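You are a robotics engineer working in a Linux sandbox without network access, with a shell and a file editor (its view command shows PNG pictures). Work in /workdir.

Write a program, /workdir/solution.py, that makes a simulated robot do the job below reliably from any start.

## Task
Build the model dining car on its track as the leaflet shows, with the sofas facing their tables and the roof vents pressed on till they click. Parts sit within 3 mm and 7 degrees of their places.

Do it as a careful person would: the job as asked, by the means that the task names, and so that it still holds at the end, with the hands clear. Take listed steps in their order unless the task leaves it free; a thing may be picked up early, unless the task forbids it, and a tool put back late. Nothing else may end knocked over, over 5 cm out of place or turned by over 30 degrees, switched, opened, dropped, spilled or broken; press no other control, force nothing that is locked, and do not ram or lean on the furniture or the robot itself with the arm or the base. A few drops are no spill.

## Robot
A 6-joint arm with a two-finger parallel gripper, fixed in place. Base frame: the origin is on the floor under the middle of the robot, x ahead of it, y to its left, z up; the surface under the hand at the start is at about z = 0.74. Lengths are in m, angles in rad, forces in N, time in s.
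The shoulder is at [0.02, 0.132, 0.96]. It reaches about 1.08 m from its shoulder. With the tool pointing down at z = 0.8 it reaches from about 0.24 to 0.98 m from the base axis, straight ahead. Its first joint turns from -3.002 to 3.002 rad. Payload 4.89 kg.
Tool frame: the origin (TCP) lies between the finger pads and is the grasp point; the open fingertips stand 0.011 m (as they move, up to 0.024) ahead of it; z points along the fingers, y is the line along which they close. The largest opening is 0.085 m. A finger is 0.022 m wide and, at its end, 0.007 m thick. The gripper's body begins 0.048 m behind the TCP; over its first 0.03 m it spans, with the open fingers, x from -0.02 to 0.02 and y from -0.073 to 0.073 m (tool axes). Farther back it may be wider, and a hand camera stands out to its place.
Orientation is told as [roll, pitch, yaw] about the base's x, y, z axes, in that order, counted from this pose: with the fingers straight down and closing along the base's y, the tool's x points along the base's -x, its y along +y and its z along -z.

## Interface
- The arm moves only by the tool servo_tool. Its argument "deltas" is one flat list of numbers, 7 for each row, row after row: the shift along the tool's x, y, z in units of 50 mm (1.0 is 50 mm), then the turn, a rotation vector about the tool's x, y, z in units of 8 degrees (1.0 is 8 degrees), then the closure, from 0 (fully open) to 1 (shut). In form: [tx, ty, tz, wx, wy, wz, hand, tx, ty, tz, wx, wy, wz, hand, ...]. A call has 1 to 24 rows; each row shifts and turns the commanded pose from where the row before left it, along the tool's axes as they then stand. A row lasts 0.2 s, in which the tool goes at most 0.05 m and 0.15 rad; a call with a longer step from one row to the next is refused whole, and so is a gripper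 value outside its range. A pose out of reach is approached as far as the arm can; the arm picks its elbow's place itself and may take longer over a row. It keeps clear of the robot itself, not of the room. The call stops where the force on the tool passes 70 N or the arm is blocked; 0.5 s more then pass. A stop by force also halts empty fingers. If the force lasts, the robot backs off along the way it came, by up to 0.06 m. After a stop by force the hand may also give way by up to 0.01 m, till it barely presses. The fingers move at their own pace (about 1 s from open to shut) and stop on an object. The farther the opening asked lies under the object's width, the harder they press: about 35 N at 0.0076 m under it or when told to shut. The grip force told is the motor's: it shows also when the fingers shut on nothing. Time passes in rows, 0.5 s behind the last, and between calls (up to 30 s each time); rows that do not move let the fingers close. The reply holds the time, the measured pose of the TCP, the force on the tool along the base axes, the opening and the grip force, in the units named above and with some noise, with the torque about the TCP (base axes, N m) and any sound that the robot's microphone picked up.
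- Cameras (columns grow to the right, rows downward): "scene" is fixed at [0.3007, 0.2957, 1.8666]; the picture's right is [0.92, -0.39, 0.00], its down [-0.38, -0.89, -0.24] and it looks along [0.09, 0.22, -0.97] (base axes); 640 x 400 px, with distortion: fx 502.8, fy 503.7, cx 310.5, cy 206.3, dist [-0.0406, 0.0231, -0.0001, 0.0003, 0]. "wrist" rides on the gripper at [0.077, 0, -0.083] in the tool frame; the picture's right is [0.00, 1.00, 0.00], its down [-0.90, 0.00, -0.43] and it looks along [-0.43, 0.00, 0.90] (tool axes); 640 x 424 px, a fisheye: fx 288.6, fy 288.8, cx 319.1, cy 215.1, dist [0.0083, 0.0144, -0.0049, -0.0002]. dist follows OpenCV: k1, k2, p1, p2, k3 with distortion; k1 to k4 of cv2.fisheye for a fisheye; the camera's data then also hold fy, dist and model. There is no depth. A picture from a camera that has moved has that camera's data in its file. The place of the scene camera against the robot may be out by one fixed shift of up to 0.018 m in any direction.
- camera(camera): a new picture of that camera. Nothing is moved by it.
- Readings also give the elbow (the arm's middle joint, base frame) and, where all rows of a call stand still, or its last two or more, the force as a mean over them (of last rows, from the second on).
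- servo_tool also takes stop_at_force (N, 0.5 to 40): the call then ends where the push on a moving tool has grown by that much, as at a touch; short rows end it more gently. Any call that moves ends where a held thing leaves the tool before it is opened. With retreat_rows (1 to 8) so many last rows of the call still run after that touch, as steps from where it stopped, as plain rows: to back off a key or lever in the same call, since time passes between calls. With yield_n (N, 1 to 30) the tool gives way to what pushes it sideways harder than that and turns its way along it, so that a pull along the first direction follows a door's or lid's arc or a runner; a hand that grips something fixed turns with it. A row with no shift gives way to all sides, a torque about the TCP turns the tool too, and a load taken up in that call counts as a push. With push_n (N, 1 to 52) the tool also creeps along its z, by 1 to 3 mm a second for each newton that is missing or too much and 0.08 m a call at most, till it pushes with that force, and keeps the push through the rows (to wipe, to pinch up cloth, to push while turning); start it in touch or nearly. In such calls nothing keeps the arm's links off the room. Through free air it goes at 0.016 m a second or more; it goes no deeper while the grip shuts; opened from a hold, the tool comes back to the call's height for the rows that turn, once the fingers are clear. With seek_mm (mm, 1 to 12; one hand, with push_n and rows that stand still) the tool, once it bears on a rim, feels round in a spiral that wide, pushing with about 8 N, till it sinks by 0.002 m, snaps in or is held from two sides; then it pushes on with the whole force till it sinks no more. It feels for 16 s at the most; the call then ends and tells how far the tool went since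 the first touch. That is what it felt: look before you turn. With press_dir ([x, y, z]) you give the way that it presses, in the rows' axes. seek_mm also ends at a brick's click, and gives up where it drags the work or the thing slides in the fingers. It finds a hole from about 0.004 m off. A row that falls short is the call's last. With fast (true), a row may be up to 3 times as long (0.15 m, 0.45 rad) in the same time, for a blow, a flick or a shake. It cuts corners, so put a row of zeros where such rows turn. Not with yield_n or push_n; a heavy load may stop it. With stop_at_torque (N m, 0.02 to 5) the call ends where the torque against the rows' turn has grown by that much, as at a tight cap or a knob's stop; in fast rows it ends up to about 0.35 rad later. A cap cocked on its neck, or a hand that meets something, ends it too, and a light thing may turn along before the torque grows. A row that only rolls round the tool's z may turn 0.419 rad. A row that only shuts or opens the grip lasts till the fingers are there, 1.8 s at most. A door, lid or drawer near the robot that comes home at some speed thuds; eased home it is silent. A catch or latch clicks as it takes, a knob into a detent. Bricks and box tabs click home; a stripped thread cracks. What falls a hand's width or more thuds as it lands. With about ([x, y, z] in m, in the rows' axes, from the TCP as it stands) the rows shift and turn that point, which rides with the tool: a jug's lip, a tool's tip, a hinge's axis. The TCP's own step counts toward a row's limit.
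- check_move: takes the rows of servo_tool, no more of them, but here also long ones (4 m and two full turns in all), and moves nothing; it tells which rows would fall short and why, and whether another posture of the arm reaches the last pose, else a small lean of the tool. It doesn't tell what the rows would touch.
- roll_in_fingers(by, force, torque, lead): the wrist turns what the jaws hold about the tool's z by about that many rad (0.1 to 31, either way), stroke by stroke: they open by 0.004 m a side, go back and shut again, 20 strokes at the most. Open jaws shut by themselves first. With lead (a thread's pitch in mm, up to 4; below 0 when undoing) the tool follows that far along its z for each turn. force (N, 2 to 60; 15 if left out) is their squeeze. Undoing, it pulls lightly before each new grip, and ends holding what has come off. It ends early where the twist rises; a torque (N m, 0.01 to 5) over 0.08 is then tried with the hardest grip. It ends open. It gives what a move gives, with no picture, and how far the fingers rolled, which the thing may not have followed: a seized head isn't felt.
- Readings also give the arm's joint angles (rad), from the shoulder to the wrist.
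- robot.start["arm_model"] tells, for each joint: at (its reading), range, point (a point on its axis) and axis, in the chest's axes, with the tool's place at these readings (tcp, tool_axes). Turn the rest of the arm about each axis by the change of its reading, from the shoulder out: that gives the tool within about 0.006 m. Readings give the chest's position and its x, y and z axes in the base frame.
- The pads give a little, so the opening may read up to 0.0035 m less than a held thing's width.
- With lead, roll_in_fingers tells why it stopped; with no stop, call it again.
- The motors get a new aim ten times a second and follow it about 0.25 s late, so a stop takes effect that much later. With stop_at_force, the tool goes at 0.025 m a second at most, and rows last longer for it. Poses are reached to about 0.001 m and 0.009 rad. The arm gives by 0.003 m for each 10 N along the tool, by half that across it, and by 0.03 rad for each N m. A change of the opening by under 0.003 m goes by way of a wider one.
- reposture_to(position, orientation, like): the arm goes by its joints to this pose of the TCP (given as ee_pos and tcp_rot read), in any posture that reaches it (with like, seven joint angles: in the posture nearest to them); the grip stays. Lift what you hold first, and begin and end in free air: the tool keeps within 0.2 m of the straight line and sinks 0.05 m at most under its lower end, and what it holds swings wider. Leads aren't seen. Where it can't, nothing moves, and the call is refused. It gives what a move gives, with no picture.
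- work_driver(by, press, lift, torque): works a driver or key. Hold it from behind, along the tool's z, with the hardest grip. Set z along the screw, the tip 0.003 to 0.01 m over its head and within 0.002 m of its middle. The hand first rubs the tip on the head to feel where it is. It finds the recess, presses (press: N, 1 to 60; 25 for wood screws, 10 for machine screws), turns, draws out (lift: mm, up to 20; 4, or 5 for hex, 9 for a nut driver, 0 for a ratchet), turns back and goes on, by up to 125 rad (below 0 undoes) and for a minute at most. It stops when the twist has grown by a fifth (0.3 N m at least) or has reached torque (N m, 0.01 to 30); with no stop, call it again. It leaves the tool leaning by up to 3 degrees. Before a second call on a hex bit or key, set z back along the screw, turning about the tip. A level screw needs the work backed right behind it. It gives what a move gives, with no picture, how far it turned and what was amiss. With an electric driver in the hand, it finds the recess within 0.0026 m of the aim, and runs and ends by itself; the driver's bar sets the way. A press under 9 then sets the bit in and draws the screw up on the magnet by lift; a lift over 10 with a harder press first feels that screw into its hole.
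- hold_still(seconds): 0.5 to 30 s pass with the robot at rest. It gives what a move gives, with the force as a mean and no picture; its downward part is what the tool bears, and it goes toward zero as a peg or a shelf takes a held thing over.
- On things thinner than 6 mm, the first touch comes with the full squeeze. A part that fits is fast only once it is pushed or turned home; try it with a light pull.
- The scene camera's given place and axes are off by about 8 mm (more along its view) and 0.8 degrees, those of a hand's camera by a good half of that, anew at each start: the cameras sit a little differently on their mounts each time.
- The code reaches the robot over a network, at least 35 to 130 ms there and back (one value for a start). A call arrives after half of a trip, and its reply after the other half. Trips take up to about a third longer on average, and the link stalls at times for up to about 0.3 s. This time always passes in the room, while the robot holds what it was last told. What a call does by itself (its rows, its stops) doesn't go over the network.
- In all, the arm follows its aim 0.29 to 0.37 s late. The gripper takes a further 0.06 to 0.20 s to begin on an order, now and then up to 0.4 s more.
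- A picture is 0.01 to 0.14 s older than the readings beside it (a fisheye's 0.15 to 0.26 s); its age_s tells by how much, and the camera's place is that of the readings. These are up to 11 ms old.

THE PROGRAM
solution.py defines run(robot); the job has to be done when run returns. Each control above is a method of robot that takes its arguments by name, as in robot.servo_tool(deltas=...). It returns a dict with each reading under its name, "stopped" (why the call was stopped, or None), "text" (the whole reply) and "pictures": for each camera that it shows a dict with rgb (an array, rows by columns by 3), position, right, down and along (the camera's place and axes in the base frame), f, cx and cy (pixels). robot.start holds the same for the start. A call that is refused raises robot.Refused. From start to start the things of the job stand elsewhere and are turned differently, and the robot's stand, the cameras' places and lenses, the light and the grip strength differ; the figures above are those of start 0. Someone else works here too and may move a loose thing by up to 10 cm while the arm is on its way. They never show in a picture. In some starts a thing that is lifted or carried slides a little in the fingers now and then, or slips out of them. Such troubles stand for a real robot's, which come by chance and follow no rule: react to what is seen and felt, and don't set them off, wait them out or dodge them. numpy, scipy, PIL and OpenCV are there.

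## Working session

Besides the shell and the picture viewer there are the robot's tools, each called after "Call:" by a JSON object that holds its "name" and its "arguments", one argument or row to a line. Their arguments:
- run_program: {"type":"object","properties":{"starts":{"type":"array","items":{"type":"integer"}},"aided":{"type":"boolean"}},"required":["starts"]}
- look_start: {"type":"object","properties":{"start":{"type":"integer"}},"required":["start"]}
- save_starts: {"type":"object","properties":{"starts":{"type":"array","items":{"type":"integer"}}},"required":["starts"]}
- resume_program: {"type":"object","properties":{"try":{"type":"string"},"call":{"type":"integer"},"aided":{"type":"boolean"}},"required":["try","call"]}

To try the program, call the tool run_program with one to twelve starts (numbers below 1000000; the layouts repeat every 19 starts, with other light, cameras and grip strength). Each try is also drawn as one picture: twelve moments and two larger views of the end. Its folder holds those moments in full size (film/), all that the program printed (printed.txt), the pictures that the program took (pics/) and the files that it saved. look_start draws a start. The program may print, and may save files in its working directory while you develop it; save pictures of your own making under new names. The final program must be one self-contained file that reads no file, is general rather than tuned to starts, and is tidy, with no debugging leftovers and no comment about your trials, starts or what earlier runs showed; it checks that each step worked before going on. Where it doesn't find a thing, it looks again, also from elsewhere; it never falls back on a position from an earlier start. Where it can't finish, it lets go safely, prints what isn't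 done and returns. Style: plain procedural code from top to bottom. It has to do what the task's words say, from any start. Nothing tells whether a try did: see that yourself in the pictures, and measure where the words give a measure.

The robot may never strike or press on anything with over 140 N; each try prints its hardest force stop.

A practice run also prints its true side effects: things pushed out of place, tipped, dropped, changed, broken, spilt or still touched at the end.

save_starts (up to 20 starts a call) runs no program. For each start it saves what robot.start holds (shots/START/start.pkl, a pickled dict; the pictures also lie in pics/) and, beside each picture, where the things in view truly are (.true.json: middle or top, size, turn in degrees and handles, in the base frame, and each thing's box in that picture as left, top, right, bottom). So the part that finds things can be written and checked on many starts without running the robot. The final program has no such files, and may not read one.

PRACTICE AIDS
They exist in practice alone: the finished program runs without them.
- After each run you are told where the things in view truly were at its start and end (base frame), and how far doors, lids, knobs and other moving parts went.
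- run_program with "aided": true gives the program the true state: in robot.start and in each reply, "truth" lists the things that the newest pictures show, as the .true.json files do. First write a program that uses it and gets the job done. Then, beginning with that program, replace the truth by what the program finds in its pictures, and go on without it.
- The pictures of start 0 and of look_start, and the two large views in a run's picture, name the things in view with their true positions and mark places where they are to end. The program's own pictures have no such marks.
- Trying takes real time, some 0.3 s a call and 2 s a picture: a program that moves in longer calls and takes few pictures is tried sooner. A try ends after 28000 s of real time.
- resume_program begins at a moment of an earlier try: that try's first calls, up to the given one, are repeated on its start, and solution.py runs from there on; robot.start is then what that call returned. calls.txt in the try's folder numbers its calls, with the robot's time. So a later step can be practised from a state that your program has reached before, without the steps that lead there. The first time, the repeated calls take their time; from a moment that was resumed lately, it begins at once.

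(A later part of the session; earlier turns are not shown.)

```bash
cd /workdir/dev/src; cat a_shapes.py c_motion.py
```

```text
"""Build the model dining car on its track, part by part, as the leaflet shows.

Lengths are in millimetres and poses are 4 x 4 matrices in the base frame. The dict
`cell` holds the robot, its last reading and the things found on the table. Parts are
found by colour and outline in the hand camera's pictures, then measured by fitting the
edges of their shapes.
"""
from functools import lru_cache
from itertools import islice, product

import cv2
import numpy as np
from scipy.spatial import ConvexHull, cKDTree
from scipy.spatial.transform import Rotation


# ---------------------------------------------------------------- poses

def rigid(shift=(0, 0, 0), turn=(0, 0, 0)):
    pose = np.eye(4)
    pose[:3, :3] = Rotation.from_rotvec(turn).as_matrix()
    pose[:3, 3] = shift
    return pose


def at(x=0.0, y=0.0, z=0.0, yaw=0.0):
    return rigid((x, y, z), (0, 0, yaw))


def apply(pose, points):
    return np.asarray(points, float) @ pose[:3, :3].T + pose[:3, 3]


def inverse(pose):
    return np.linalg.inv(pose)


def turn_of(pose):
    return Rotation.from_matrix(pose[:3, :3]).as_rotvec()


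def heading(vector):
    return np.arctan2(vector[1], vector[0])


def wrap(angle):
    return (angle + np.pi) % (2 * np.pi) - np.pi


def tool_pose(position, yaw, tilt=0.0):
    """The tool with its camera facing along yaw and its fingers tilted that way."""
    return at(*position, yaw) @ rigid(turn=(0, np.pi - tilt, 0))


def yaw_and_tilt(tool):
    return heading(tool[:3, 1]) - np.pi / 2, np.arctan2(-tool[2, 0], -tool[2, 2])


# ---------------------------------------------------------------- shapes

def solid(colour, corners):
    """A convex solid: its corners, faces and edges with the normals on both sides."""
    corners = np.array(corners, float)
    hull = ConvexHull(corners)
    normals = hull.equations[:, :3]
    edges = np.array([(face[k - 1], face[k - 2], i, j)
                      for i, face in enumerate(hull.simplices)
                      for k, j in enumerate(hull.neighbors[i])
                      if j > i and normals[i] @ normals[j] < 0.9999])
    return dict(colour=colour, corners=corners, triangles=corners[hull.simplices],
                planes=np.unique(hull.equations.round(6), axis=0),
                ends=corners[edges[:, :2]], normals=normals[edges[:, 2:]])


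def block(colour, length, width, bottom, top, x=0.0, y=0.0, bevel=0.0):
    half = np.array([length, width, top - bottom]) / 2
    signs = np.array([(i, j, k) for i in (-1, 1) for j in (-1, 1) for k in (-1, 1)])
    corners = np.vstack([signs * (half - bevel * (1 - axis)) for axis in np.eye(3)])
    return solid(colour, np.unique(corners, axis=0) + (x, y, (top + bottom) / 2))


def turned(colour, profile, x=0.0):
    angles = np.arange(20) * np.pi / 10
    return solid(colour, [(x + r * np.cos(a), r * np.sin(a), z) for r, z in profile for a in angles])


def sheet(height):
    """The leaflet up to this height; it leans back by 30 degrees."""
    return solid(WHITE, [(210 * s, y + 0.577 * z, z) for s in BOTH for y in (0, 4) for z in (0, height)])


def surface_points(solids, spacing):
    points = []
    for a, b, c in np.vstack([part['triangles'] for part in solids]):
        n = int(max(np.linalg.norm(b - a), np.linalg.norm(c - a)) / spacing * 1.5) + 1
        u, v = np.mgrid[:n + 1, :n + 1].reshape(2, -1, 1) / n
        points.append((a + u * (b - a) + v * (c - a))[(u + v)[:, 0] < 1.001])
    points = np.vstack(points)
    return points[np.unique((points // spacing), axis=0, return_index=True)[1]]


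def wall(y=0.0, z=0.0):
    """A window wall: its two rails, its end panels and the pillars between its windows."""
    pieces = [(261.6, 42.5, 49.6, 0), (261.6, 0, 20, 0),
              *((length, 0, 49.6, x * s) for length, x in ((25.6, 118), (21, 28.5)) for s in BOTH)]
    return [block(PURPLE, length, 4.15, z + bottom, z + top, x, y, 0.55) for length, bottom, top, x in pieces]


def rack(*slots):
    """The rack with walls in these of its slots."""
    base = block(TAN, 279.7, 83.9, 0, RACK_TOP)
    return shape([TAN, BROWN, PURPLE], [RED], [base, *(part for y in slots for part in wall(y, RACK_Z))],
                 outline=[base, *(block(PURPLE, 262, 4, RACK_Z, 56, y=y) for y in slots)])


def shape(main, others, solids, outline=None):
    """A thing that stands on z = 0: its main and other colours, its solids, and those it is found by."""
    corners = np.vstack([part['corners'] for part in solids])
    radius = np.hypot(corners[:, 0], corners[:, 1]).max()
    return dict(main=main, colours=main + others, solids=solids, outline=outline or solids,
                corners=corners, radius=radius, height=corners[:, 2].max(),
                cloud=np.vstack([corners, surface_points(solids, 3 + radius / 50)]))


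HIDDEN, GREEN, DARK, GREY, WHITE, TAN, BROWN, BLUE, PURPLE, BRASS, RED = range(11)
BOTH = (1, -1)
PIN_X, ROD_X, SLOT_X, SLOT_Y = 112, 137.5, 5.7, 23.55
RACK_Y, RACK_Z, RACK_TOP = 25, 6, 19.4

SHAPES = dict(
    track=shape([BROWN], [TAN, BRASS, GREY, WHITE], [
        block(BROWN, 349.6, 89.3, 0, 17.2, bevel=2.3),
        *(block(TAN, 7.8, 57.8, 16, 17.8, x=18 * i) for i in range(-9, 10)),
        *(block(GREY, 339.5, 3.2, 17.5, 20.9, y=17.5 * s) for s in BOTH),
        *(block(BRASS, 19.6, 11.8, 15, 32.9, x=PIN_X * s, bevel=1.2) for s in BOTH)]),
    bogie=shape([DARK], [GREY, BRASS], [
        block(DARK, 65.7, 45.8, 19.7, 21.8),
        block(DARK, 65.5, 28.6, 4.4, 21),
        *(block(DARK, 59.5, 2, 8.1, 21, y=21.5 * s) for s in BOTH),
        turned(BRASS, [(3.9, 21), (3.9, 28.5), (2.3, 30.2)])]),
    floor=shape([TAN], [BROWN, BRASS], [
        block(TAN, 299.6, 57.7, 0, 9.8),
        *(block(BROWN, 4.8, 17.7, 8, 14.9, x=x, bevel=1) for x in (-98, -72, -46, 0, 46, 72, 98)),
        *(block(BROWN, 5.8, 33.7, 8, 15.1, x=ROD_X * s, bevel=1) for s in BOTH),
        *(block(DARK, 9.4, 9.4, 9, 9.82, x=PIN_X * s) for s in BOTH),
        *(turned(BRASS, [(2.9, 9), (2.9, 81.2), (1.7, 83)], x=ROD_X * s) for s in BOTH)]),
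    counter=shape([RED], [BRASS, BROWN], [
        block(RED, 21.6, 35.7, 0, 23.9, bevel=0.55), block(DARK, 5.8, 18.8, -0.02, 1),
        turned(BRASS, [(5.9, 23), (5.9, 34.9), (2.5, 38.5)])]),
    table=shape([WHITE], [GREY], [
        block(WHITE, 23.7, 35.7, 19.3, 21.3, bevel=0.7),
        block(WHITE, 11.7, 33.6, 0, 20), block(DARK, 5.8, 18.8, -0.02, 1)]),
    sofa=shape([BLUE], [], [
        block(BLUE, 17.9, 35.8, 0, 13.1, bevel=0.7), block(DARK, 5.8, 18.8, -0.02, 1),
        block(BLUE, 5.5, 35.4, 10, 28.8, x=-5.95, bevel=1)]),
    end=shape([PURPLE], [DARK, GREY], [
        block(PURPLE, 18.1, 57.8, 0, 49.9, x=-3.35),
        block(PURPLE, 24.8, 41.9, 0, 49.9),
        *(block(PURPLE, 24.8, 2.8, 0, 49.9, y=27.5 * s) for s in BOTH),
        block(DARK, 7, 7, 49, 49.92), block(DARK, 7, 35, -0.02, 1),
        block(DARK, 5, 24.4, 2.4, 44, x=-14)]),
    wall=shape([PURPLE], [], wall()),
    roof=shape([WHITE], [], [
        solid(WHITE, [(152.9 * i, y * j, z) for i in BOTH for j in BOTH
                      for y, z in ((28.75, 0), (28.75, 8.1), (22.5, 12.4), (10.5, 14.75))]),
        *(turned(DARK, [(3.9, 14), (3.9, 14.77)], x=ROD_X * s) for s in BOTH)]),
    vent=shape([BRASS], [TAN], [turned(BRASS, [(8.55, 0), (8.55, 10.65), (3.9, 14.9)])]),
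    rack=rack(RACK_Y, -RACK_Y), empty_rack=rack(),
    leaflet=shape([WHITE], [GREY, TAN, BROWN, PURPLE, RED, BLUE], [sheet(257), block(WHITE, 420, 150, 0, 4, y=75)],
                  outline=[sheet(110)]),
)


def finger_reach(gap):
    """How far the fingertips stand ahead of the TCP at this opening."""
    return np.sqrt(57.15 ** 2 - (gap / 2 - 5.5) ** 2) - 32.85


@lru_cache
def hand_solids(gap):
    """Fingers, links, body, camera and wrist in the tool frame."""
    inner, tip = gap / 2, finger_reach(gap)
    pad = [(11, inner, tip), (11, inner + 7.5, tip), (11, inner, tip - 38), (11, inner + 10, tip - 38)]
    knuckle = [(9, inner + 12, tip - 10), (14, inner + 1, tip - 38), (14, inner + 31, tip - 46),
               (14, inner + 31, tip - 56), (14, inner + 1, tip - 56)]
    links = [(20, inner + 2, tip - 39), (20, inner + 14, tip - 39), (14, inner + 31, tip - 50),
             (14, 64 + inner / 6, -60), (14, 64 + inner / 6, -90), (20, 5, -90), (20, 5, -70)]
    return [*(solid(DARK, [(x * i, y * s, z) for x, y, z in outline for i in BOTH])
              for outline in (pad, knuckle, links) for s in BOTH),
            block(DARK, 76, 90, -150, -63), block(DARK, 60, 50, -125, -74, x=68),
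            block(DARK, 100, 100, -300, -80)]


def cast(solids, eye, rays):
    """For each ray, the first hit as a multiple of its length, with the colour and normal there."""
    depth, colour, normal = np.full(len(rays), np.inf), np.full(len(rays), HIDDEN), np.zeros_like(rays)
    for part in solids:
        planes = part['planes']
        slope = rays @ planes[:, :3].T
        crossing = -(planes[:, :3] @ eye + planes[:, 3]) / np.where(slope == 0, 1e-12, slope)
        entering = np.where(slope < 0, crossing, -np.inf)
        enter, leave = entering.max(1), np.where(slope < 0, np.inf, crossing).min(1)
        hit = (enter > 0) & (enter < leave) & (enter < depth)
        depth[hit], colour[hit], normal[hit] = enter[hit], part['colour'], planes[entering[hit].argmax(1), :3]
    return depth, colour, normal


# ---------------------------------------------------------------- the arm's reach

ARM_AXIS, SHOULDER_HEIGHT, FULL_STRETCH = np.array([60.0, 0.0]), 960, 811


def wrist_joints(tool):
    """Where the wrist's three joints are, from the hand back, for this pose of the tool."""
    last = apply(tool, (0, 0, -242))
    outward = last[:2] - ARM_AXIS
    swing = heading(outward) - np.arcsin(min(134 / np.linalg.norm(outward), 1))
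    aside = np.array([-np.sin(swing), np.cos(swing), 0])
    link = np.cross(aside, tool[:3, 2])
    middle = last + 100 * link / np.linalg.norm(link)
    return np.array([last, middle, middle - 134 * aside])


def stretch(tool):
    return np.linalg.norm(wrist_joints(tool)[2] - (*ARM_AXIS, SHOULDER_HEIGHT))


def last_joint(tool):
    last, middle, _ = wrist_joints(tool)
    return -heading((middle - last) @ tool[:3, :3])


def neutral_yaw(position):
    """The yaw at which the last joint stands about in the middle of its range."""
    return heading(position) - 0.2


def reachable(cell, tool):
    """Whether the arm gets there with its wrist well over the things on the table."""
    joints = wrist_joints(tool)
    return (165 < stretch(tool) < FULL_STRETCH and abs(last_joint(tool)) < 2.85
            and joints[:, 2].min() > cell['table'] + 125 and np.hypot(*joints[0, :2]) > 290)


# ---------------------------------------------------------------- moving

class Mishap(Exception):
    """A step went wrong, and may be tried again."""


class Unfinished(Exception):
    """The job can't go on."""


def forget(cell, thing):
    cell['things'] = [other for other in cell['things'] if other is not thing]


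def lose(cell, thing):
    """Note that the part has to be looked for afresh, however it lies, near where it last was."""
    forget(cell, thing)
    cell['lost'] = thing['pose']


def note_reading(cell, reply):
    tool = at(*np.array(reply['ee_pos']) * 1000 + cell['reading offset'])
    tool[:3, :3] = Rotation.from_euler('xyz', reply['tcp_rot']).as_matrix() @ np.diag([-1, 1, -1])
    cell.update(tool=tool, aim=tool, gap=reply['finger_gap'] * 1000, moment=np.array(reply['moment']),
                force=np.array(reply.get('mean force') or reply['wrist_force']))
    cell['sounds'] += str(reply.get('heard', ''))
    if held := cell['held']:
        held['pose'] = tool @ held['in hand']
        if cell['gap'] < 0.4 * held['gap']:
            cell['held'] = None
            lose(cell, held)
            raise Mishap('it slipped out of the fingers')


def line(start, goal, step=40.0):
    """Poses from start to goal, turning the way that the last joint allows."""
    yaws = []
    for pose in (start, goal):
        about = neutral_yaw(pose[:3, 3]) - last_joint(pose)
        yaws.append(about + wrap(yaw_and_tilt(pose)[0] - about))
    spin, shift = yaws[1] - yaws[0], goal[:3, 3] - start[:3, 3]
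    rest = turn_of(inverse(at(yaw=spin) @ start) @ goal)
    turn = abs(spin) + np.linalg.norm(rest)
    count = int(max(np.linalg.norm(shift) / step, turn / np.clip(step / 240, 0.04, 0.12))) + 1
    return [at(*start[:3, 3] + share * shift, share * spin) @ rigid(turn=turn_of(start)) @ rigid(turn=share * rest)
            for share in np.arange(1, count + 1) / count]


def follow(cell, poses, rest=2, **options):
    """Go through the poses and rest for some rows; False if the arm was stopped or fell short.

    The joints move in coarse steps, so the tool ends up to a millimetre beside its aim.
    That much is mostly let be: chasing it would only make the tool jump about.
    """
    poses = poses + poses[-1:] * rest
    for first in range(0, len(poses), 24):
        leg = poses[first:first + 24]
        steps = [inverse(before) @ after for before, after in zip([cell['aim'], *leg], leg)]
        rows = [[*step[:3, 3] / 50, *turn_of(step) / np.radians(8), cell['closure']] for step in steps]
        reply = cell['robot'].servo_tool(deltas=np.ravel(rows).tolist(), **options)
        note_reading(cell, reply)
        if 'left the tool' in str(reply['stopped']):
            note_reading(cell, cell['robot'].hold_still(seconds=1.5))
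        lag = inverse(cell['tool']) @ leg[-1]
        if reply['stopped'] or np.linalg.norm(lag[:3, 3]) > 9 or np.linalg.norm(turn_of(lag)) > 0.028:
            return False
        cell['aim'] = cell['tool'] @ rigid(0.75 * lag[:3, 3].clip(-0.8, 0.8), 0.75 * turn_of(lag).clip(-0.005, 0.005))
    return True


def move_to(cell, goal, step=40.0, **options):
    return follow(cell, line(cell['aim'], goal, step), **options)


def move_up(cell, height, step=10.0, **options):
    return move_to(cell, at(z=height) @ cell['aim'], step, **options)


def offset(pose, goal, span):
    """How far points up to span along the x axis are from their places: level and in height."""
    points = [(span * s, 0, 0) for s in BOTH]
    gaps = apply(pose, points) - apply(goal, points)
    return np.hypot(gaps[:, 0], gaps[:, 1]).max(), abs(gaps[:, 2]).max()


def settle(cell, goal, tolerance, span=30, tries=4):
    """Correct the tool's pose till it is at the goal."""
    for _ in range(tries):
        level, height = offset(cell['tool'], goal, span)
        if level < tolerance and height < tolerance + span / 150:
            break
        move_to(cell, goal, step=5)


def set_opening(cell, gap):
    cell['closure'] = float(np.clip(1 - gap / 85.3, 0, 1))
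    follow(cell, [cell['aim']], rest=0)


def obstacle_points(cell):
    clouds = [apply(thing['pose'], SHAPES[thing['kind']]['cloud'])
              for thing in cell['things'] if thing is not cell['held']]
    return np.vstack([np.zeros((1, 3)), *clouds])


def distance_to(solids, pose, points):
    """About the least distance from the points to the solids, up to 30 mm; negative inside."""
    local, least = apply(inverse(pose), points[np.hypot(*(points[:, :2] - pose[:2, 3]).T) < 300]), 30.0
    for part in solids:
        close = ((local > part['corners'].min(0) - 30) & (local < part['corners'].max(0) + 30)).all(1)
        if close.any():
            least = min(least, (local[close] @ part['planes'][:, :3].T + part['planes'][:, 3]).max(1).min())
    return least


def map_squares(points):
    return tuple(np.clip(points[:, :2] / 5 + 300, 0, 599).astype(int).T)


def safe_heights(cell):
    """For each 5 mm square of the table, the height above which the hand and its load may pass."""
    points = obstacle_points(cell)
    heights = np.full((600, 600), cell['table'] + 45, np.float32)
    np.maximum.at(heights, map_squares(points), points[:, 2])
    return cv2.dilate(heights, cv2.getStructuringElement(cv2.MORPH_ELLIPSE, (7, 7))) + 13


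def travel(cell, goal):
    """Go up, across as low as is safely clear, and down to the goal by feel; slowly with a part in hand."""
    held, heights = cell['held'], safe_heights(cell)
    step, body = (20 if held else 32), surface_points(hand_solids(cell['gap']), 12)
    if held:
        body = np.vstack([body, apply(held['in hand'], SHAPES[held['kind']]['cloud'])])
    across = np.array([cell['aim'], *line(cell['aim'], goal, step)])
    for _ in range(3):
        for pose in across:
            pose[:2, 3] *= 1 - max(stretch(pose) - FULL_STRETCH, 0) / np.hypot(*pose[:2, 3])
            points = apply(pose, body)
            pose[2, 3] += max((heights[map_squares(points)] - points[:, 2]).max(), 0)
        z = across[:, 2, 3]
        across[:, 2, 3] = np.minimum(np.maximum.accumulate(z), np.maximum.accumulate(z[::-1])[::-1])
    way = [pose for start, end in zip([cell['aim'], *across], across) for pose in line(start, end, 1.45 * step)]
    arrived = follow(cell, way)
    if arrived and across[-1, 2, 3] > goal[2, 3] + 1:
        arrived = move_to(cell, goal, step=5, stop_at_force=8)
    if not arrived:
        raise Mishap('the arm did not get to where it had to go')
    settle(cell, goal, 1.5, tries=2)


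def photograph(cell):
    return prepare_picture(cell, cell['robot'].camera(camera='wrist')['pictures']['wrist'])


def look_from(cell, views):
    """Take a picture, with the hand open, from the first of the views that is free and in reach."""
    hand, points = hand_solids(85), obstacle_points(cell)
    for view in views:
        if reachable(cell, view) and distance_to(hand, view, points) > 12:
            travel(cell, view)
            if cell['closure'] > 0.01:
                set_opening(cell, 85)
            return photograph(cell)
    return None


def views_of(point, distance, yaws, tilts=(0.0, 0.35, 0.65)):
    return [tool_pose(point, yaw, tilt) @ at(z=-distance - back)
            for back in (0, 50, 120) for tilt in tilts for yaw in yaws]
```

```bash
cd /workdir/dev/src; cat e_grasp.py
```

```text
# ---------------------------------------------------------------- choosing a grip

# The ways to pinch a part: along which of its axes, the width there and the middle of that width.
PINCHES = dict(bogie=[(1, 46, 0), (0, 66, 0)], floor=[(1, 58, 0), (0, 6, ROD_X), (0, 6, -ROD_X)],
               counter=[(1, 36, 0), (0, 22, 0), (2, 38.5, 19.2)], table=[(1, 36, 0), (0, 24, 0), (2, 21.3, 10.6)],
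               sofa=[(1, 36, 0), (0, 18, 0), (2, 29, 14.4)], end=[(1, 58, 0), (0, 29, -2), (2, 50, 25)],
               wall=[(1, 4, 0)], roof=[(1, 58, 0)], vent=[(1, 17, 0)])
# To be fitted into the car, a part is pinched across from above: the heights over its foot
# that the fingertips may then have, and how far off its middle they may be.
TIP_HEIGHTS = dict(bogie=(9, 14), floor=(2,), counter=(6, 14), table=(7, 14), sofa=(3, 8), end=(30, 38),
                   wall=(31,), roof=(2,), vent=(2.5,))
SHIFTS = dict(floor=(0, 20, -20, 40, -40), roof=(0, 20, -20, 40, -40), wall=(0, 28, -28, 56, -56), vent=(0,))


def twins_of(kind, pose):
    """The poses in which the part looks just the same."""
    turns = dict(sofa=1, end=1, vent=12).get(kind, 2)
    return [pose @ at(yaw=2 * np.pi * k / turns) for k in range(turns)]


def grip_of(pose, tool, width, cost, rest=None, way=None, spares=(11, 7)):
    """A grip on a part that lies in this pose, with the tool's pose on the part and the width pinched.

    The fingers come in at the first pose of way, wider by one of the spares, and go along it as they shut.
    A grip with a rest only serves to lay the part down elsewhere, that way up.
    """
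    return dict(pose=pose, tool=tool, width=width, cost=cost, rest=rest, way=way or [tool], spares=spares)


def fitting_grips(cell, thing, seat):
    """The grips in which the part can go straight into its seat."""
    kind, track, width = thing['kind'], cell['track']['pose'], PINCHES[thing['kind']][0][1]
    outward = apply(inverse(track), seat[:3, 3])[0] * track[:3, 0]
    grips = []
    for pose, side, (i, height), (j, shift) in product(
            twins_of(kind, thing['pose']), (0, np.pi), enumerate(TIP_HEIGHTS[kind]),
            enumerate(SHIFTS.get(kind, (0, 5, -5)))):
        tool = tool_pose((shift, 0, height + finger_reach(width)), side)
        if pose[2, 2] > 0.88 and reachable(cell, seat @ tool):
            camera_inside = (seat @ tool)[:3, 0] @ outward < -20
            turn = abs(last_joint(seat @ tool) - last_joint(pose @ tool))
            grips.append(grip_of(pose, tool, width, 2 * i + 3 * j + 3 * camera_inside + turn / 2))
    return grips


def resting_poses(kind, pose, axis):
    """How a part that is pinched along this axis may be laid down: upright or on a side; a roof also on its back.

    A vent may be let go aslant, as it rocks back onto its wide foot.
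    """
    up = pose[2, :3] * (np.arange(3) != axis)
    side = abs(up[:2]).argmax() if axis == 2 else 1 - axis
    on_side = np.cross(np.copysign(np.eye(3)[side], up[side]), (0, 0, np.pi / 2))
    turns, poses = [np.zeros(3)] if axis < 2 and up[2] > -0.35 else [], []
    if kind == 'roof':
        turns = turns or [np.array([np.pi, 0, 0])]
    elif up[2] < 0.7:
        turns += [on_side, on_side / 3] if kind == 'vent' else [on_side]
    for turn in turns:
        corners = apply(rigid(turn=turn), SHAPES[kind]['corners'])
        poses.append(rigid(-np.append((corners.min(0) + corners.max(0))[:2] / 2, corners[:, 2].min()), turn))
    return poses


def pinches(kind, pose, axis, width, middle):
    """The tool's poses on the part, with slanted fingers too, in which the pads hold it along this axis.

    Each comes with a cost, which is low for upright fingers that hold much of the part near its middle.
    """
    cloud, across = SHAPES[kind]['cloud'], np.eye(3)[axis]
    up = pose[2, :3] * (1 - across) / np.linalg.norm(pose[2, :3] * (1 - across))
    level = np.eye(4)
    level[:3, :3] = np.c_[np.cross(across, up), across, up]
    points = apply(inverse(level), cloud)
    level = level @ at(points[:, 0].mean(), middle, points[:, 2].min())
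    for side, tilt, height, shift in product((0, np.pi), np.arange(-1.05, 0.6, 0.2625), (2, 6, 12, 20, 30, 55),
                                             (0, 4, -4, 9, -9, 20, -20, 40, -40)):
        tips = level @ tool_pose((shift, 0, height + 11 * abs(np.sin(tilt))), side, tilt)
        x, y, z = apply(inverse(tips), cloud).T
        pressed = (abs(x) < 11) & (z < 0) & (z > -36) & (abs(abs(y) - width / 2) < 1.5)
        depth = min(-z[pressed & (y * s > 0)].min(initial=0) for s in BOTH)
        if depth > 3:
            lever = np.linalg.norm(apply(pose, cloud[pressed].mean(0))[:2] - apply(pose, cloud.mean(0))[:2])
            cost = 4 * abs(tilt) + max(14 - depth, 0) / 1.5 + np.sqrt(lever) + 40 / pressed.sum()
            yield tips @ at(z=-finger_reach(width)), cost


def shifting_grips(kind, part_pose):
    """The grips in which the part can be laid down elsewhere, upright if it can be."""
    grips = turning_grips(part_pose) if kind == 'roof' else []
    skews = (0, 0.22, -0.22, 0.44, -0.44) if SHAPES[kind]['radius'] < 50 else (0,)
    poses = twins_of(kind, part_pose)[:6 if kind == 'vent' and abs(part_pose[2, 2]) > 0.99 else 1]
    for pose, (axis, width, middle) in product(poses, PINCHES[kind]):
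        if abs(pose[2, axis]) > 0.45:
            continue
        for (tool, cost), rest in product(pinches(kind, pose, axis, width, middle), resting_poses(kind, pose, axis)):
            if -1.1 < yaw_and_tilt(rest @ tool)[1] < 0.6 and lowest_of(hand_solids(width)[:2], rest @ tool) > 1.5:
                grips += [grip_of(pose, tool, width, cost + 20 * (rest[2, 2] < 0.8) + 20 * abs(skew), rest,
                                  [skewed(pose, tool, skew)], np.array([11, 7]) + 30 * abs(skew)) for skew in skews]
    return grips


def skewed(pose, tool, skew):
    """The tool's pose on the part, turned about the plumb line; the fingers then turn the part as they shut."""
    tips = apply(tool, (0, 0, 15))
    return rigid(tips, skew * pose[2, :3]) @ at(*-tips) @ tool


def face_up(wall_pose):
    return max(twins_of('wall', wall_pose), key=lambda pose: pose[2, 1])


def lying_flat(foot):
    """A wall that lies face up, with its foot this far along y."""
    return rigid((0, foot, 2.1), (np.pi / 2, 0, 0))


def flat_grips(wall_pose):
    """The grips across a fallen wall, or across one of its rails, in which it can be laid over an edge of the rack."""
    pose, grips = face_up(wall_pose), []
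    spans = (49.6, 24.8, (0, 28, 56, 84, 112)), (20, 10, (0, 58, 86)), (7, 46, (0, 58, 86))
    for (width, middle, shifts), side, way, depth in product(spans, (0, np.pi), BOTH, (4, -0.8)):
        face = rigid((0, -2.1, middle), (-np.pi / 2, 0, 0))
        grips += [grip_of(pose, face @ tool_pose((way * shift, 0, finger_reach(width) - depth), side), width,
                          shift / 12 - width / 8 - depth, lying_flat(24.8)) for shift in shifts]
    return grips if pose[2, 1] > 0.8 else []


def scooping_grips(wall_pose):
    """The grips for a fallen wall with room under its top edge: the fingers raise that edge as they shut.

    Those near its ends only serve to stand it in the rack again.
    """
    pose, edge = face_up(wall_pose), np.array([0, -2.1, 49.6])
    raised = rigid(turn=(min(np.arcsin(pose[2, 2].clip(-1, 1)) - np.pi / 4, 0), 0, 0))
    grips = []
    for side, shift in product((0, np.pi), range(-112, 113, 28)):
        tool = tool_pose((shift, 0, 36.6 + finger_reach(4)), side)
        way = [at(*edge - apply(raised, edge)) @ raised @ at(y=8.4) @ tool, raised @ tool]
        cost, rest = (-30, None) if abs(shift) < 60 else (0, np.eye(4))
        grips.append(grip_of(pose, tool, 4, cost + abs(shift) / 6, rest, way, (23,)))
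    return grips if pose[2, 2] > -0.1 and abs(pose[2, 0]) < 0.3 else []


def turning_grips(roof_pose):
    """The slanted grips near the ends of a roof that lies on its back, in which it can be turned over."""
    tool = rigid((0, 0, 14.75), (np.pi, 0, 0)) @ tool_pose((95, 0, 12.5), 0, -1.05) @ at(z=-finger_reach(58))
    return [dict(grip_of(pose, tool, 58, -20, np.eye(4)), turning=True)
            for pose in twins_of('roof', roof_pose) if pose[2, 2] < -0.9]


def lowest_of(solids, pose):
    return apply(pose, np.vstack([part['corners'] for part in solids]))[:, 2].min()


def room_for(cell, tool, gap, points):
    """How far the hand stays from the points as it comes in to this pose; 0 if it can't come there."""
    hand, back = hand_solids(gap), tool @ at(z=-45)
    if lowest_of(hand, tool) < cell['table'] + 1.5 or not all(
            reachable(cell, pose) for pose in (tool, back, at(z=60) @ tool)):
        return 0.0
    room = 30.0
    for pose in (tool, tool @ at(z=-22), back, at(z=25) @ back):
        if room > 1.5:
            room = min(room, distance_to(hand, pose, points))
    return room


def best_grip(cell, grips):
    """The best of the grips that is in reach, has room and has not just failed, with the opening to come in with."""
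    points, best = obstacle_points(cell), None
    grips = [grip for grip in grips if not any(
        max(offset(grip['pose'] @ grip['way'][0], tool, 30)) < 4 for tool in cell['failed poses'])]
    for grip in grips:
        grip['cost'] += abs(last_joint(grip['pose'] @ grip['way'][0]))
    for grip in sorted(grips, key=lambda grip: grip['cost']):
        for spare in grip['spares']:
            if best and grip['cost'] > best['cost']:
                return best
            opening = min(grip['width'] + spare, 85)
            room = room_for(cell, grip['pose'] @ grip['way'][0], opening, points)
            cost = grip['cost'] + 2 * max(5 - room, 0)
            if room > 1.5 and (not best or cost < best['cost']):
                best = dict(grip, cost=cost, opening=opening)
    return best


def under_car(cell, thing):
    """Whether some of the part lies under the car's floor, or nearly."""
    points = apply(thing['pose'], SHAPES[thing['kind']]['cloud'])
    return any((abs(apply(inverse(floor['pose']), points) - (0, 0, -30)) < (158, 34, 37)).all(1).any()
               for floor in things_of(cell, 'floor', True))


def choose_grip(cell, thing, seat):
    """A grip that takes the part straight to its seat, else one to lay it down better with, else None."""
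    if grip := best_grip(cell, fitting_grips(cell, thing, seat)):
        return grip
    if thing['kind'] == 'wall':
        may_rise = thing['pose'][2, 2] > 0.7 or not under_car(cell, thing)
        return best_grip(cell, flat_grips(thing['pose']) + scooping_grips(thing['pose']) * bool(may_rise))
    return best_grip(cell, shifting_grips(thing['kind'], thing['pose']))


# ---------------------------------------------------------------- taking a part and laying it down

def look_at(cell, thing):
    """Look closely at a loose thing; returns it as it now stands, or None if it isn't about there."""
    pose, kind = thing['pose'], thing['kind']
    picture = look_from(cell, views_of(pose[:3, 3], 100 + 0.7 * SHAPES[kind]['radius'],
                                       heading(pose[:3, 3]) + np.array([0, 0.7, -0.7, 1.4, -1.4])))
    if picture is None:
        return None
    if stands_loose(cell, thing):
        thing.update(identify(cell, picture, kind, *pose[:2, 3]) or {})
    else:
        thing['pose'] = refit(cell, picture, thing)[0]
    update_things(cell, picture)
    return nearest_of(cell, kind, pose)


def can_wait(cell, thing):
    """Whether the part is a fallen wall that is in nothing's way: it is raised more easily on the empty rack."""
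    return thing['kind'] == 'wall' and all(
        gap_between(thing, other) > 6 for other in cell['things'] if other is not thing)


def find_part(cell, kind, seat):
    """A loose part of this kind, measured from near by; one that has just been lost comes first."""
    last_pose, cell['lost'] = cell['lost'], None
    lost = locate(cell, kind, last_pose) if last_pose is not None else None
    if lost and not can_wait(cell, lost):
        return lost
    search_table(cell, {kind: 1} if kind in NEEDED else {})
    if parts := things_of(cell, kind):
        thing = min(parts, key=lambda part: (can_wait(cell, part), apart(part['pose'], seat)))
        if found := lost if thing is lost else look_at(cell, thing):
            return found
        raise Mishap('it is not where it was')
    for x, y in STATIONS:
        if thing := locate(cell, kind, cell['track']['pose'] @ at(x, y)):
            return thing
    raise Unfinished(f'no {kind} was found')


def pick_up(cell, thing, grip):
    """Go over the part, measure it once more, and take it with this grip."""
    thing['pose'], width = grip['pose'], grip['width']
    cloud = apply(inverse(grip['tool']), SHAPES[thing['kind']]['cloud'])
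    back = at(z=cloud[np.hypot(cloud[:, 0], cloud[:, 1]) < 45, 2].min() - 8 - finger_reach(width))
    set_opening(cell, grip['opening'])
    travel(cell, thing['pose'] @ grip['way'][0] @ back)
    picture = photograph(cell)
    loose = stands_loose(cell, thing)
    pose, quality = fit_edges(cell, [picture], thing, LEVEL, (6, 3, 1.5)) if loose else refit(cell, picture, thing)
    if quality > 0.35 and colour_share(cell, picture, thing)[1] > 0.3:
        thing['pose'], way = pose, [pose @ tool for tool in grip['way']]
        move_to(cell, way[0] @ back)
        if move_to(cell, way[0], step=4, stop_at_force=5):
            settle(cell, way[0], 0.9)
            cell['closure'] = 1.0
            for tool in way[1:]:
                move_to(cell, tool, step=12)
            set_opening(cell, 0)
            if (0.9 if grip['rest'] is None else 0.3) * width - 1 < cell['gap'] < width + grip['spares'][-1] - 4:
                # Shutting squares the part between the pads; what is left of the miss stays.
                miss = inverse(cell['tool']) @ way[-1]
                thing['in hand'] = rigid(miss[:3, 3] * (1, 0, 1), turn_of(miss) * (0, 1, 0)) @ inverse(grip['tool'])
                thing.update(grip=grip, gap=cell['gap'])
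                cell['held'] = thing
                return
            set_opening(cell, grip['opening'])
        cell['failed poses'].append(way[0])
        move_to(cell, cell['aim'] @ back, step=10)
    lose(cell, thing)
    raise Mishap('it could not be taken')


def let_go(cell):
    """Open the fingers a little and draw them back clear of the part."""
    held, cell['held'] = cell['held'], None
    set_opening(cell, held['grip']['width'] + 9)
    move_to(cell, cell['aim'] @ at(z=-55), step=10)


def table_places(cell):
    """Poses in which the held part can lie on the table: first those near by, well in reach and with much room."""
    held, edges, tree = cell['held'], cell['table edges'], cKDTree(obstacle_points(cell)[:, :2])
    rest = np.eye(4) if held['grip']['rest'] is None else held['grip']['rest']
    cloud = SHAPES[held['kind']]['cloud']
    spots = apply(cell['track']['pose'], np.mgrid[-500:500:20, -200:300:20, :1].reshape(3, -1).T)
    awkward = (abs(np.hypot(*spots[:, :2].T) - 630) - 170).clip(0)
    costs = np.linalg.norm(spots - held['pose'][:3, 3], axis=1) + 3 * awkward
    options = []
    for yaw in heading(cell['track']['pose'][:3, 0]) + np.arange(12) * np.pi / 6:
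        outlines = spots[:, None, :2] + apply(at(yaw=yaw) @ rest, cloud[::len(cloud) // 40 + 1])[:, :2]
        on_table = (outlines @ edges[:, :2].T + edges[:, 2] < 0).all((1, 2))
        room = tree.query(outlines, distance_upper_bound=60)[0].min(1).clip(0, 60)
        turn = np.linalg.norm(turn_of(inverse(at(yaw=yaw) @ rest) @ held['pose']))
        options += [(costs[i] - 8 * room[i] + 20 * turn, at(*spots[i], yaw) @ rest)
                    for i in np.flatnonzero(on_table & (room > 8))]
    return [pose for _, pose in sorted(options, key=lambda option: option[0])]


def rack_places(cell):
    """Poses for the held wall: upright in a slot of the rack, or flat on it with its top edge standing out."""
    held, rack_pose = cell['held'], things_of(cell, 'empty_rack', True)[0]['pose']
    if held['grip']['width'] < 5:
        poses = [pose for side in BOTH for pose in twins_of('wall', rack_pose @ at(0, RACK_Y * side, RACK_Z))]
    else:
        edges = [(x, 42 * side, np.pi * (side > 0)) for x in (0, 70, -70) for side in BOTH]
        edges += [(140 * side, 0, side * np.pi / 2) for side in BOTH]
        ledges = [rack_pose @ at(x, y, RACK_TOP, yaw) @ lying_flat(34.6) for x, y, yaw in edges]
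        poses = [pose for pose in ledges
                 if best_grip(cell, [grip for grip in scooping_grips(pose) if grip['rest'] is None])]
    others = [thing for thing in cell['things'] if thing is not held and thing['kind'] != 'empty_rack']
    points = obstacle_points(dict(cell, things=others))
    return sorted((pose for pose in poses if distance_to(SHAPES['wall']['solids'], pose, points) > 3),
                  key=lambda pose: apart(pose, held['pose']))


def way_down(held, place):
    """The tool's poses that lay the held part in this place.

    A roof that is being turned over is stood on its far end, and swivels between the pads as the hand sinks.
    """
    if not held['grip'].get('turning'):
        return [place @ inverse(held['in hand'])]
    return [place @ tool_pose((248 * np.cos(a) - 153 - 40 * a, 0, 240 * np.sin(a) + 4), np.pi, 0.3 + 1.25 * a)
            @ at(z=-finger_reach(58)) for a in np.linspace(0.8, 0, 24)]


def free_places(cell):
    """The places for the held part at which the hand has room as well, the best first."""
    held, points = cell['held'], obstacle_points(cell)
    on_rack, room, lift = (rack_places(cell), 1.5, 6) if held['kind'] == 'wall' else ([], 8, 0)
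    for place in on_rack + table_places(cell):
        way = way_down(held, place)
        if all(apart(way[0], tool) > 25 for tool in cell['failed poses']) and all(
                room_for(cell, at(z=lift) @ tool, held['grip']['width'] + 9, points) > room for tool in way[::4]):
            yield place


def choose_place(cell):
    """The best free place for the held part; if it won't be upright there, one from which it can be set upright."""
    rest, righting = cell['held']['grip']['rest'], []
    if rest is not None and rest[2, 2] < 0.8:
        righting = [grip for grip in shifting_grips(cell['held']['kind'], rest) if grip['rest'][2, 2] > 0.8]
    places = []
    for place in islice(free_places(cell), 80):
        grips = [dict(grip, pose=place @ inverse(rest) @ grip['pose']) for grip in righting]
        if not grips or best_grip(cell, grips):
            return place
        places.append(place)
    if not places:
        raise Mishap('there is no room to lay it down')
    return places[0]


def set_down(cell):
    """Lay the held part on the table, or a wall on the rack, after a look at whether the place is still free."""
    held = cell['held']
    travel(cell, at(z=55) @ way_down(held, choose_place(cell))[0])
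    update_things(cell, photograph(cell))
    place = choose_place(cell)
    way = [at(z=20) @ tool for tool in way_down(held, place)]
    try:
        travel(cell, way[0])
    except Mishap:
        cell['failed poses'].append(way[0])
        raise
    follow(cell, way, rest=0, stop_at_force=15)
    move_up(cell, -26, step=1.5, stop_at_force=3)
    let_go(cell)
    forget(cell, held)
    cell['lost'] = place


def ways_out(cell, thing, others):
    """Level shifts of the part: first those that give it room without pushing it into the other things."""
    cloud = apply(thing['pose'], SHAPES[thing['kind']]['cloud'])
    cloud, edges = cloud[::len(cloud) // 150 + 1], cell['table edges']
    others = others[others[:, 2] > cloud[:, 2].min() + 2]
    in_plan, in_space, options = cKDTree(others[:, :2]), cKDTree(others), []
    for angle in np.arange(24) * np.pi / 12:
        brushed = 0.0
        for length in range(10, 90, 10):
            shift = length * np.array([np.cos(angle), np.sin(angle), 0])
            brushed += (in_space.query(cloud + shift)[0] < 4).mean()
            cramped = (50 - in_plan.query((cloud + shift)[:, :2])[0].clip(0, 50)).mean()
            outside = ((cloud + shift)[:, :2] @ edges[:, :2].T + edges[:, 2]).max().clip(0)
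            far = max(np.hypot(*(cloud.mean(0) + shift)[:2]) - 800, 0)
            options.append((cramped + 100 * brushed + outside + far / 5 + abs(length - 30) / 10, shift))
    return [shift for _, shift in sorted(options, key=lambda option: option[0])]


def draw_out(cell):
    """Slide the part that has just been taken out from under the car: lifted there, it would tip the car over."""
    held, others = cell['held'], obstacle_points(cell)
    if not under_car(cell, held):
        return
    for shift in ways_out(cell, held, others):
        hands = [at(*share * shift + (0, 0, 3)) @ cell['aim'] for share in (0.5, 1)]
        if (np.linalg.norm(shift) < 55 and not under_car(cell, dict(held, pose=at(*0.7 * shift) @ held['pose']))
                and all(distance_to(hand_solids(cell['gap']), hand, others) > 1 for hand in hands)):
            move_to(cell, hands[-1], step=3, stop_at_force=5)
            break
    if under_car(cell, held):
        cell['failed poses'].append(cell['aim'])
        let_go(cell)
        lose(cell, held)
        raise Mishap('it is still under the car')


def drag_clear(cell, thing):
    """Press the shut fingers on a part that offers no grip, and drag it to where it has more room."""
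    lose(cell, thing)
    others, cloud = obstacle_points(cell), apply(thing['pose'], SHAPES[thing['kind']]['cloud'])
    shift, middle, options = ways_out(cell, thing, others)[0], cloud.mean(0), []
    for spot, yaw, tilt in product(cloud[::len(cloud) // 25 + 1], np.arange(12) * np.pi / 6, (0, 0.3, -0.3, -0.6)):
        top = cloud[np.hypot(*(cloud - spot)[:, :2].T) < 12, 2].max() + 11 * abs(np.sin(tilt))
        tool = tool_pose((*spot[:2], top), yaw, tilt) @ at(z=-finger_reach(0))
        options.append((np.hypot(*(spot - middle)[:2]) + 30 * abs(tilt) + abs(last_joint(tool)), tool))
    for _, tool in sorted(options, key=lambda option: option[0]):
        if all(room_for(cell, at(*share * shift) @ tool, 0, others) > 3 for share in (0, 0.5, 1)):
            set_opening(cell, 0)
            travel(cell, tool @ at(z=-15))
            move_to(cell, tool @ at(z=6), step=2, stop_at_force=3)
            follow(cell, line(cell['aim'], at(*shift) @ cell['aim'], 3), push_n=4, stop_at_force=15)
            move_to(cell, cell['tool'] @ at(z=-45), step=10)
            cell['lost'] = at(*shift) @ thing['pose']
            return
    raise Mishap('there is no way to get at it')
```

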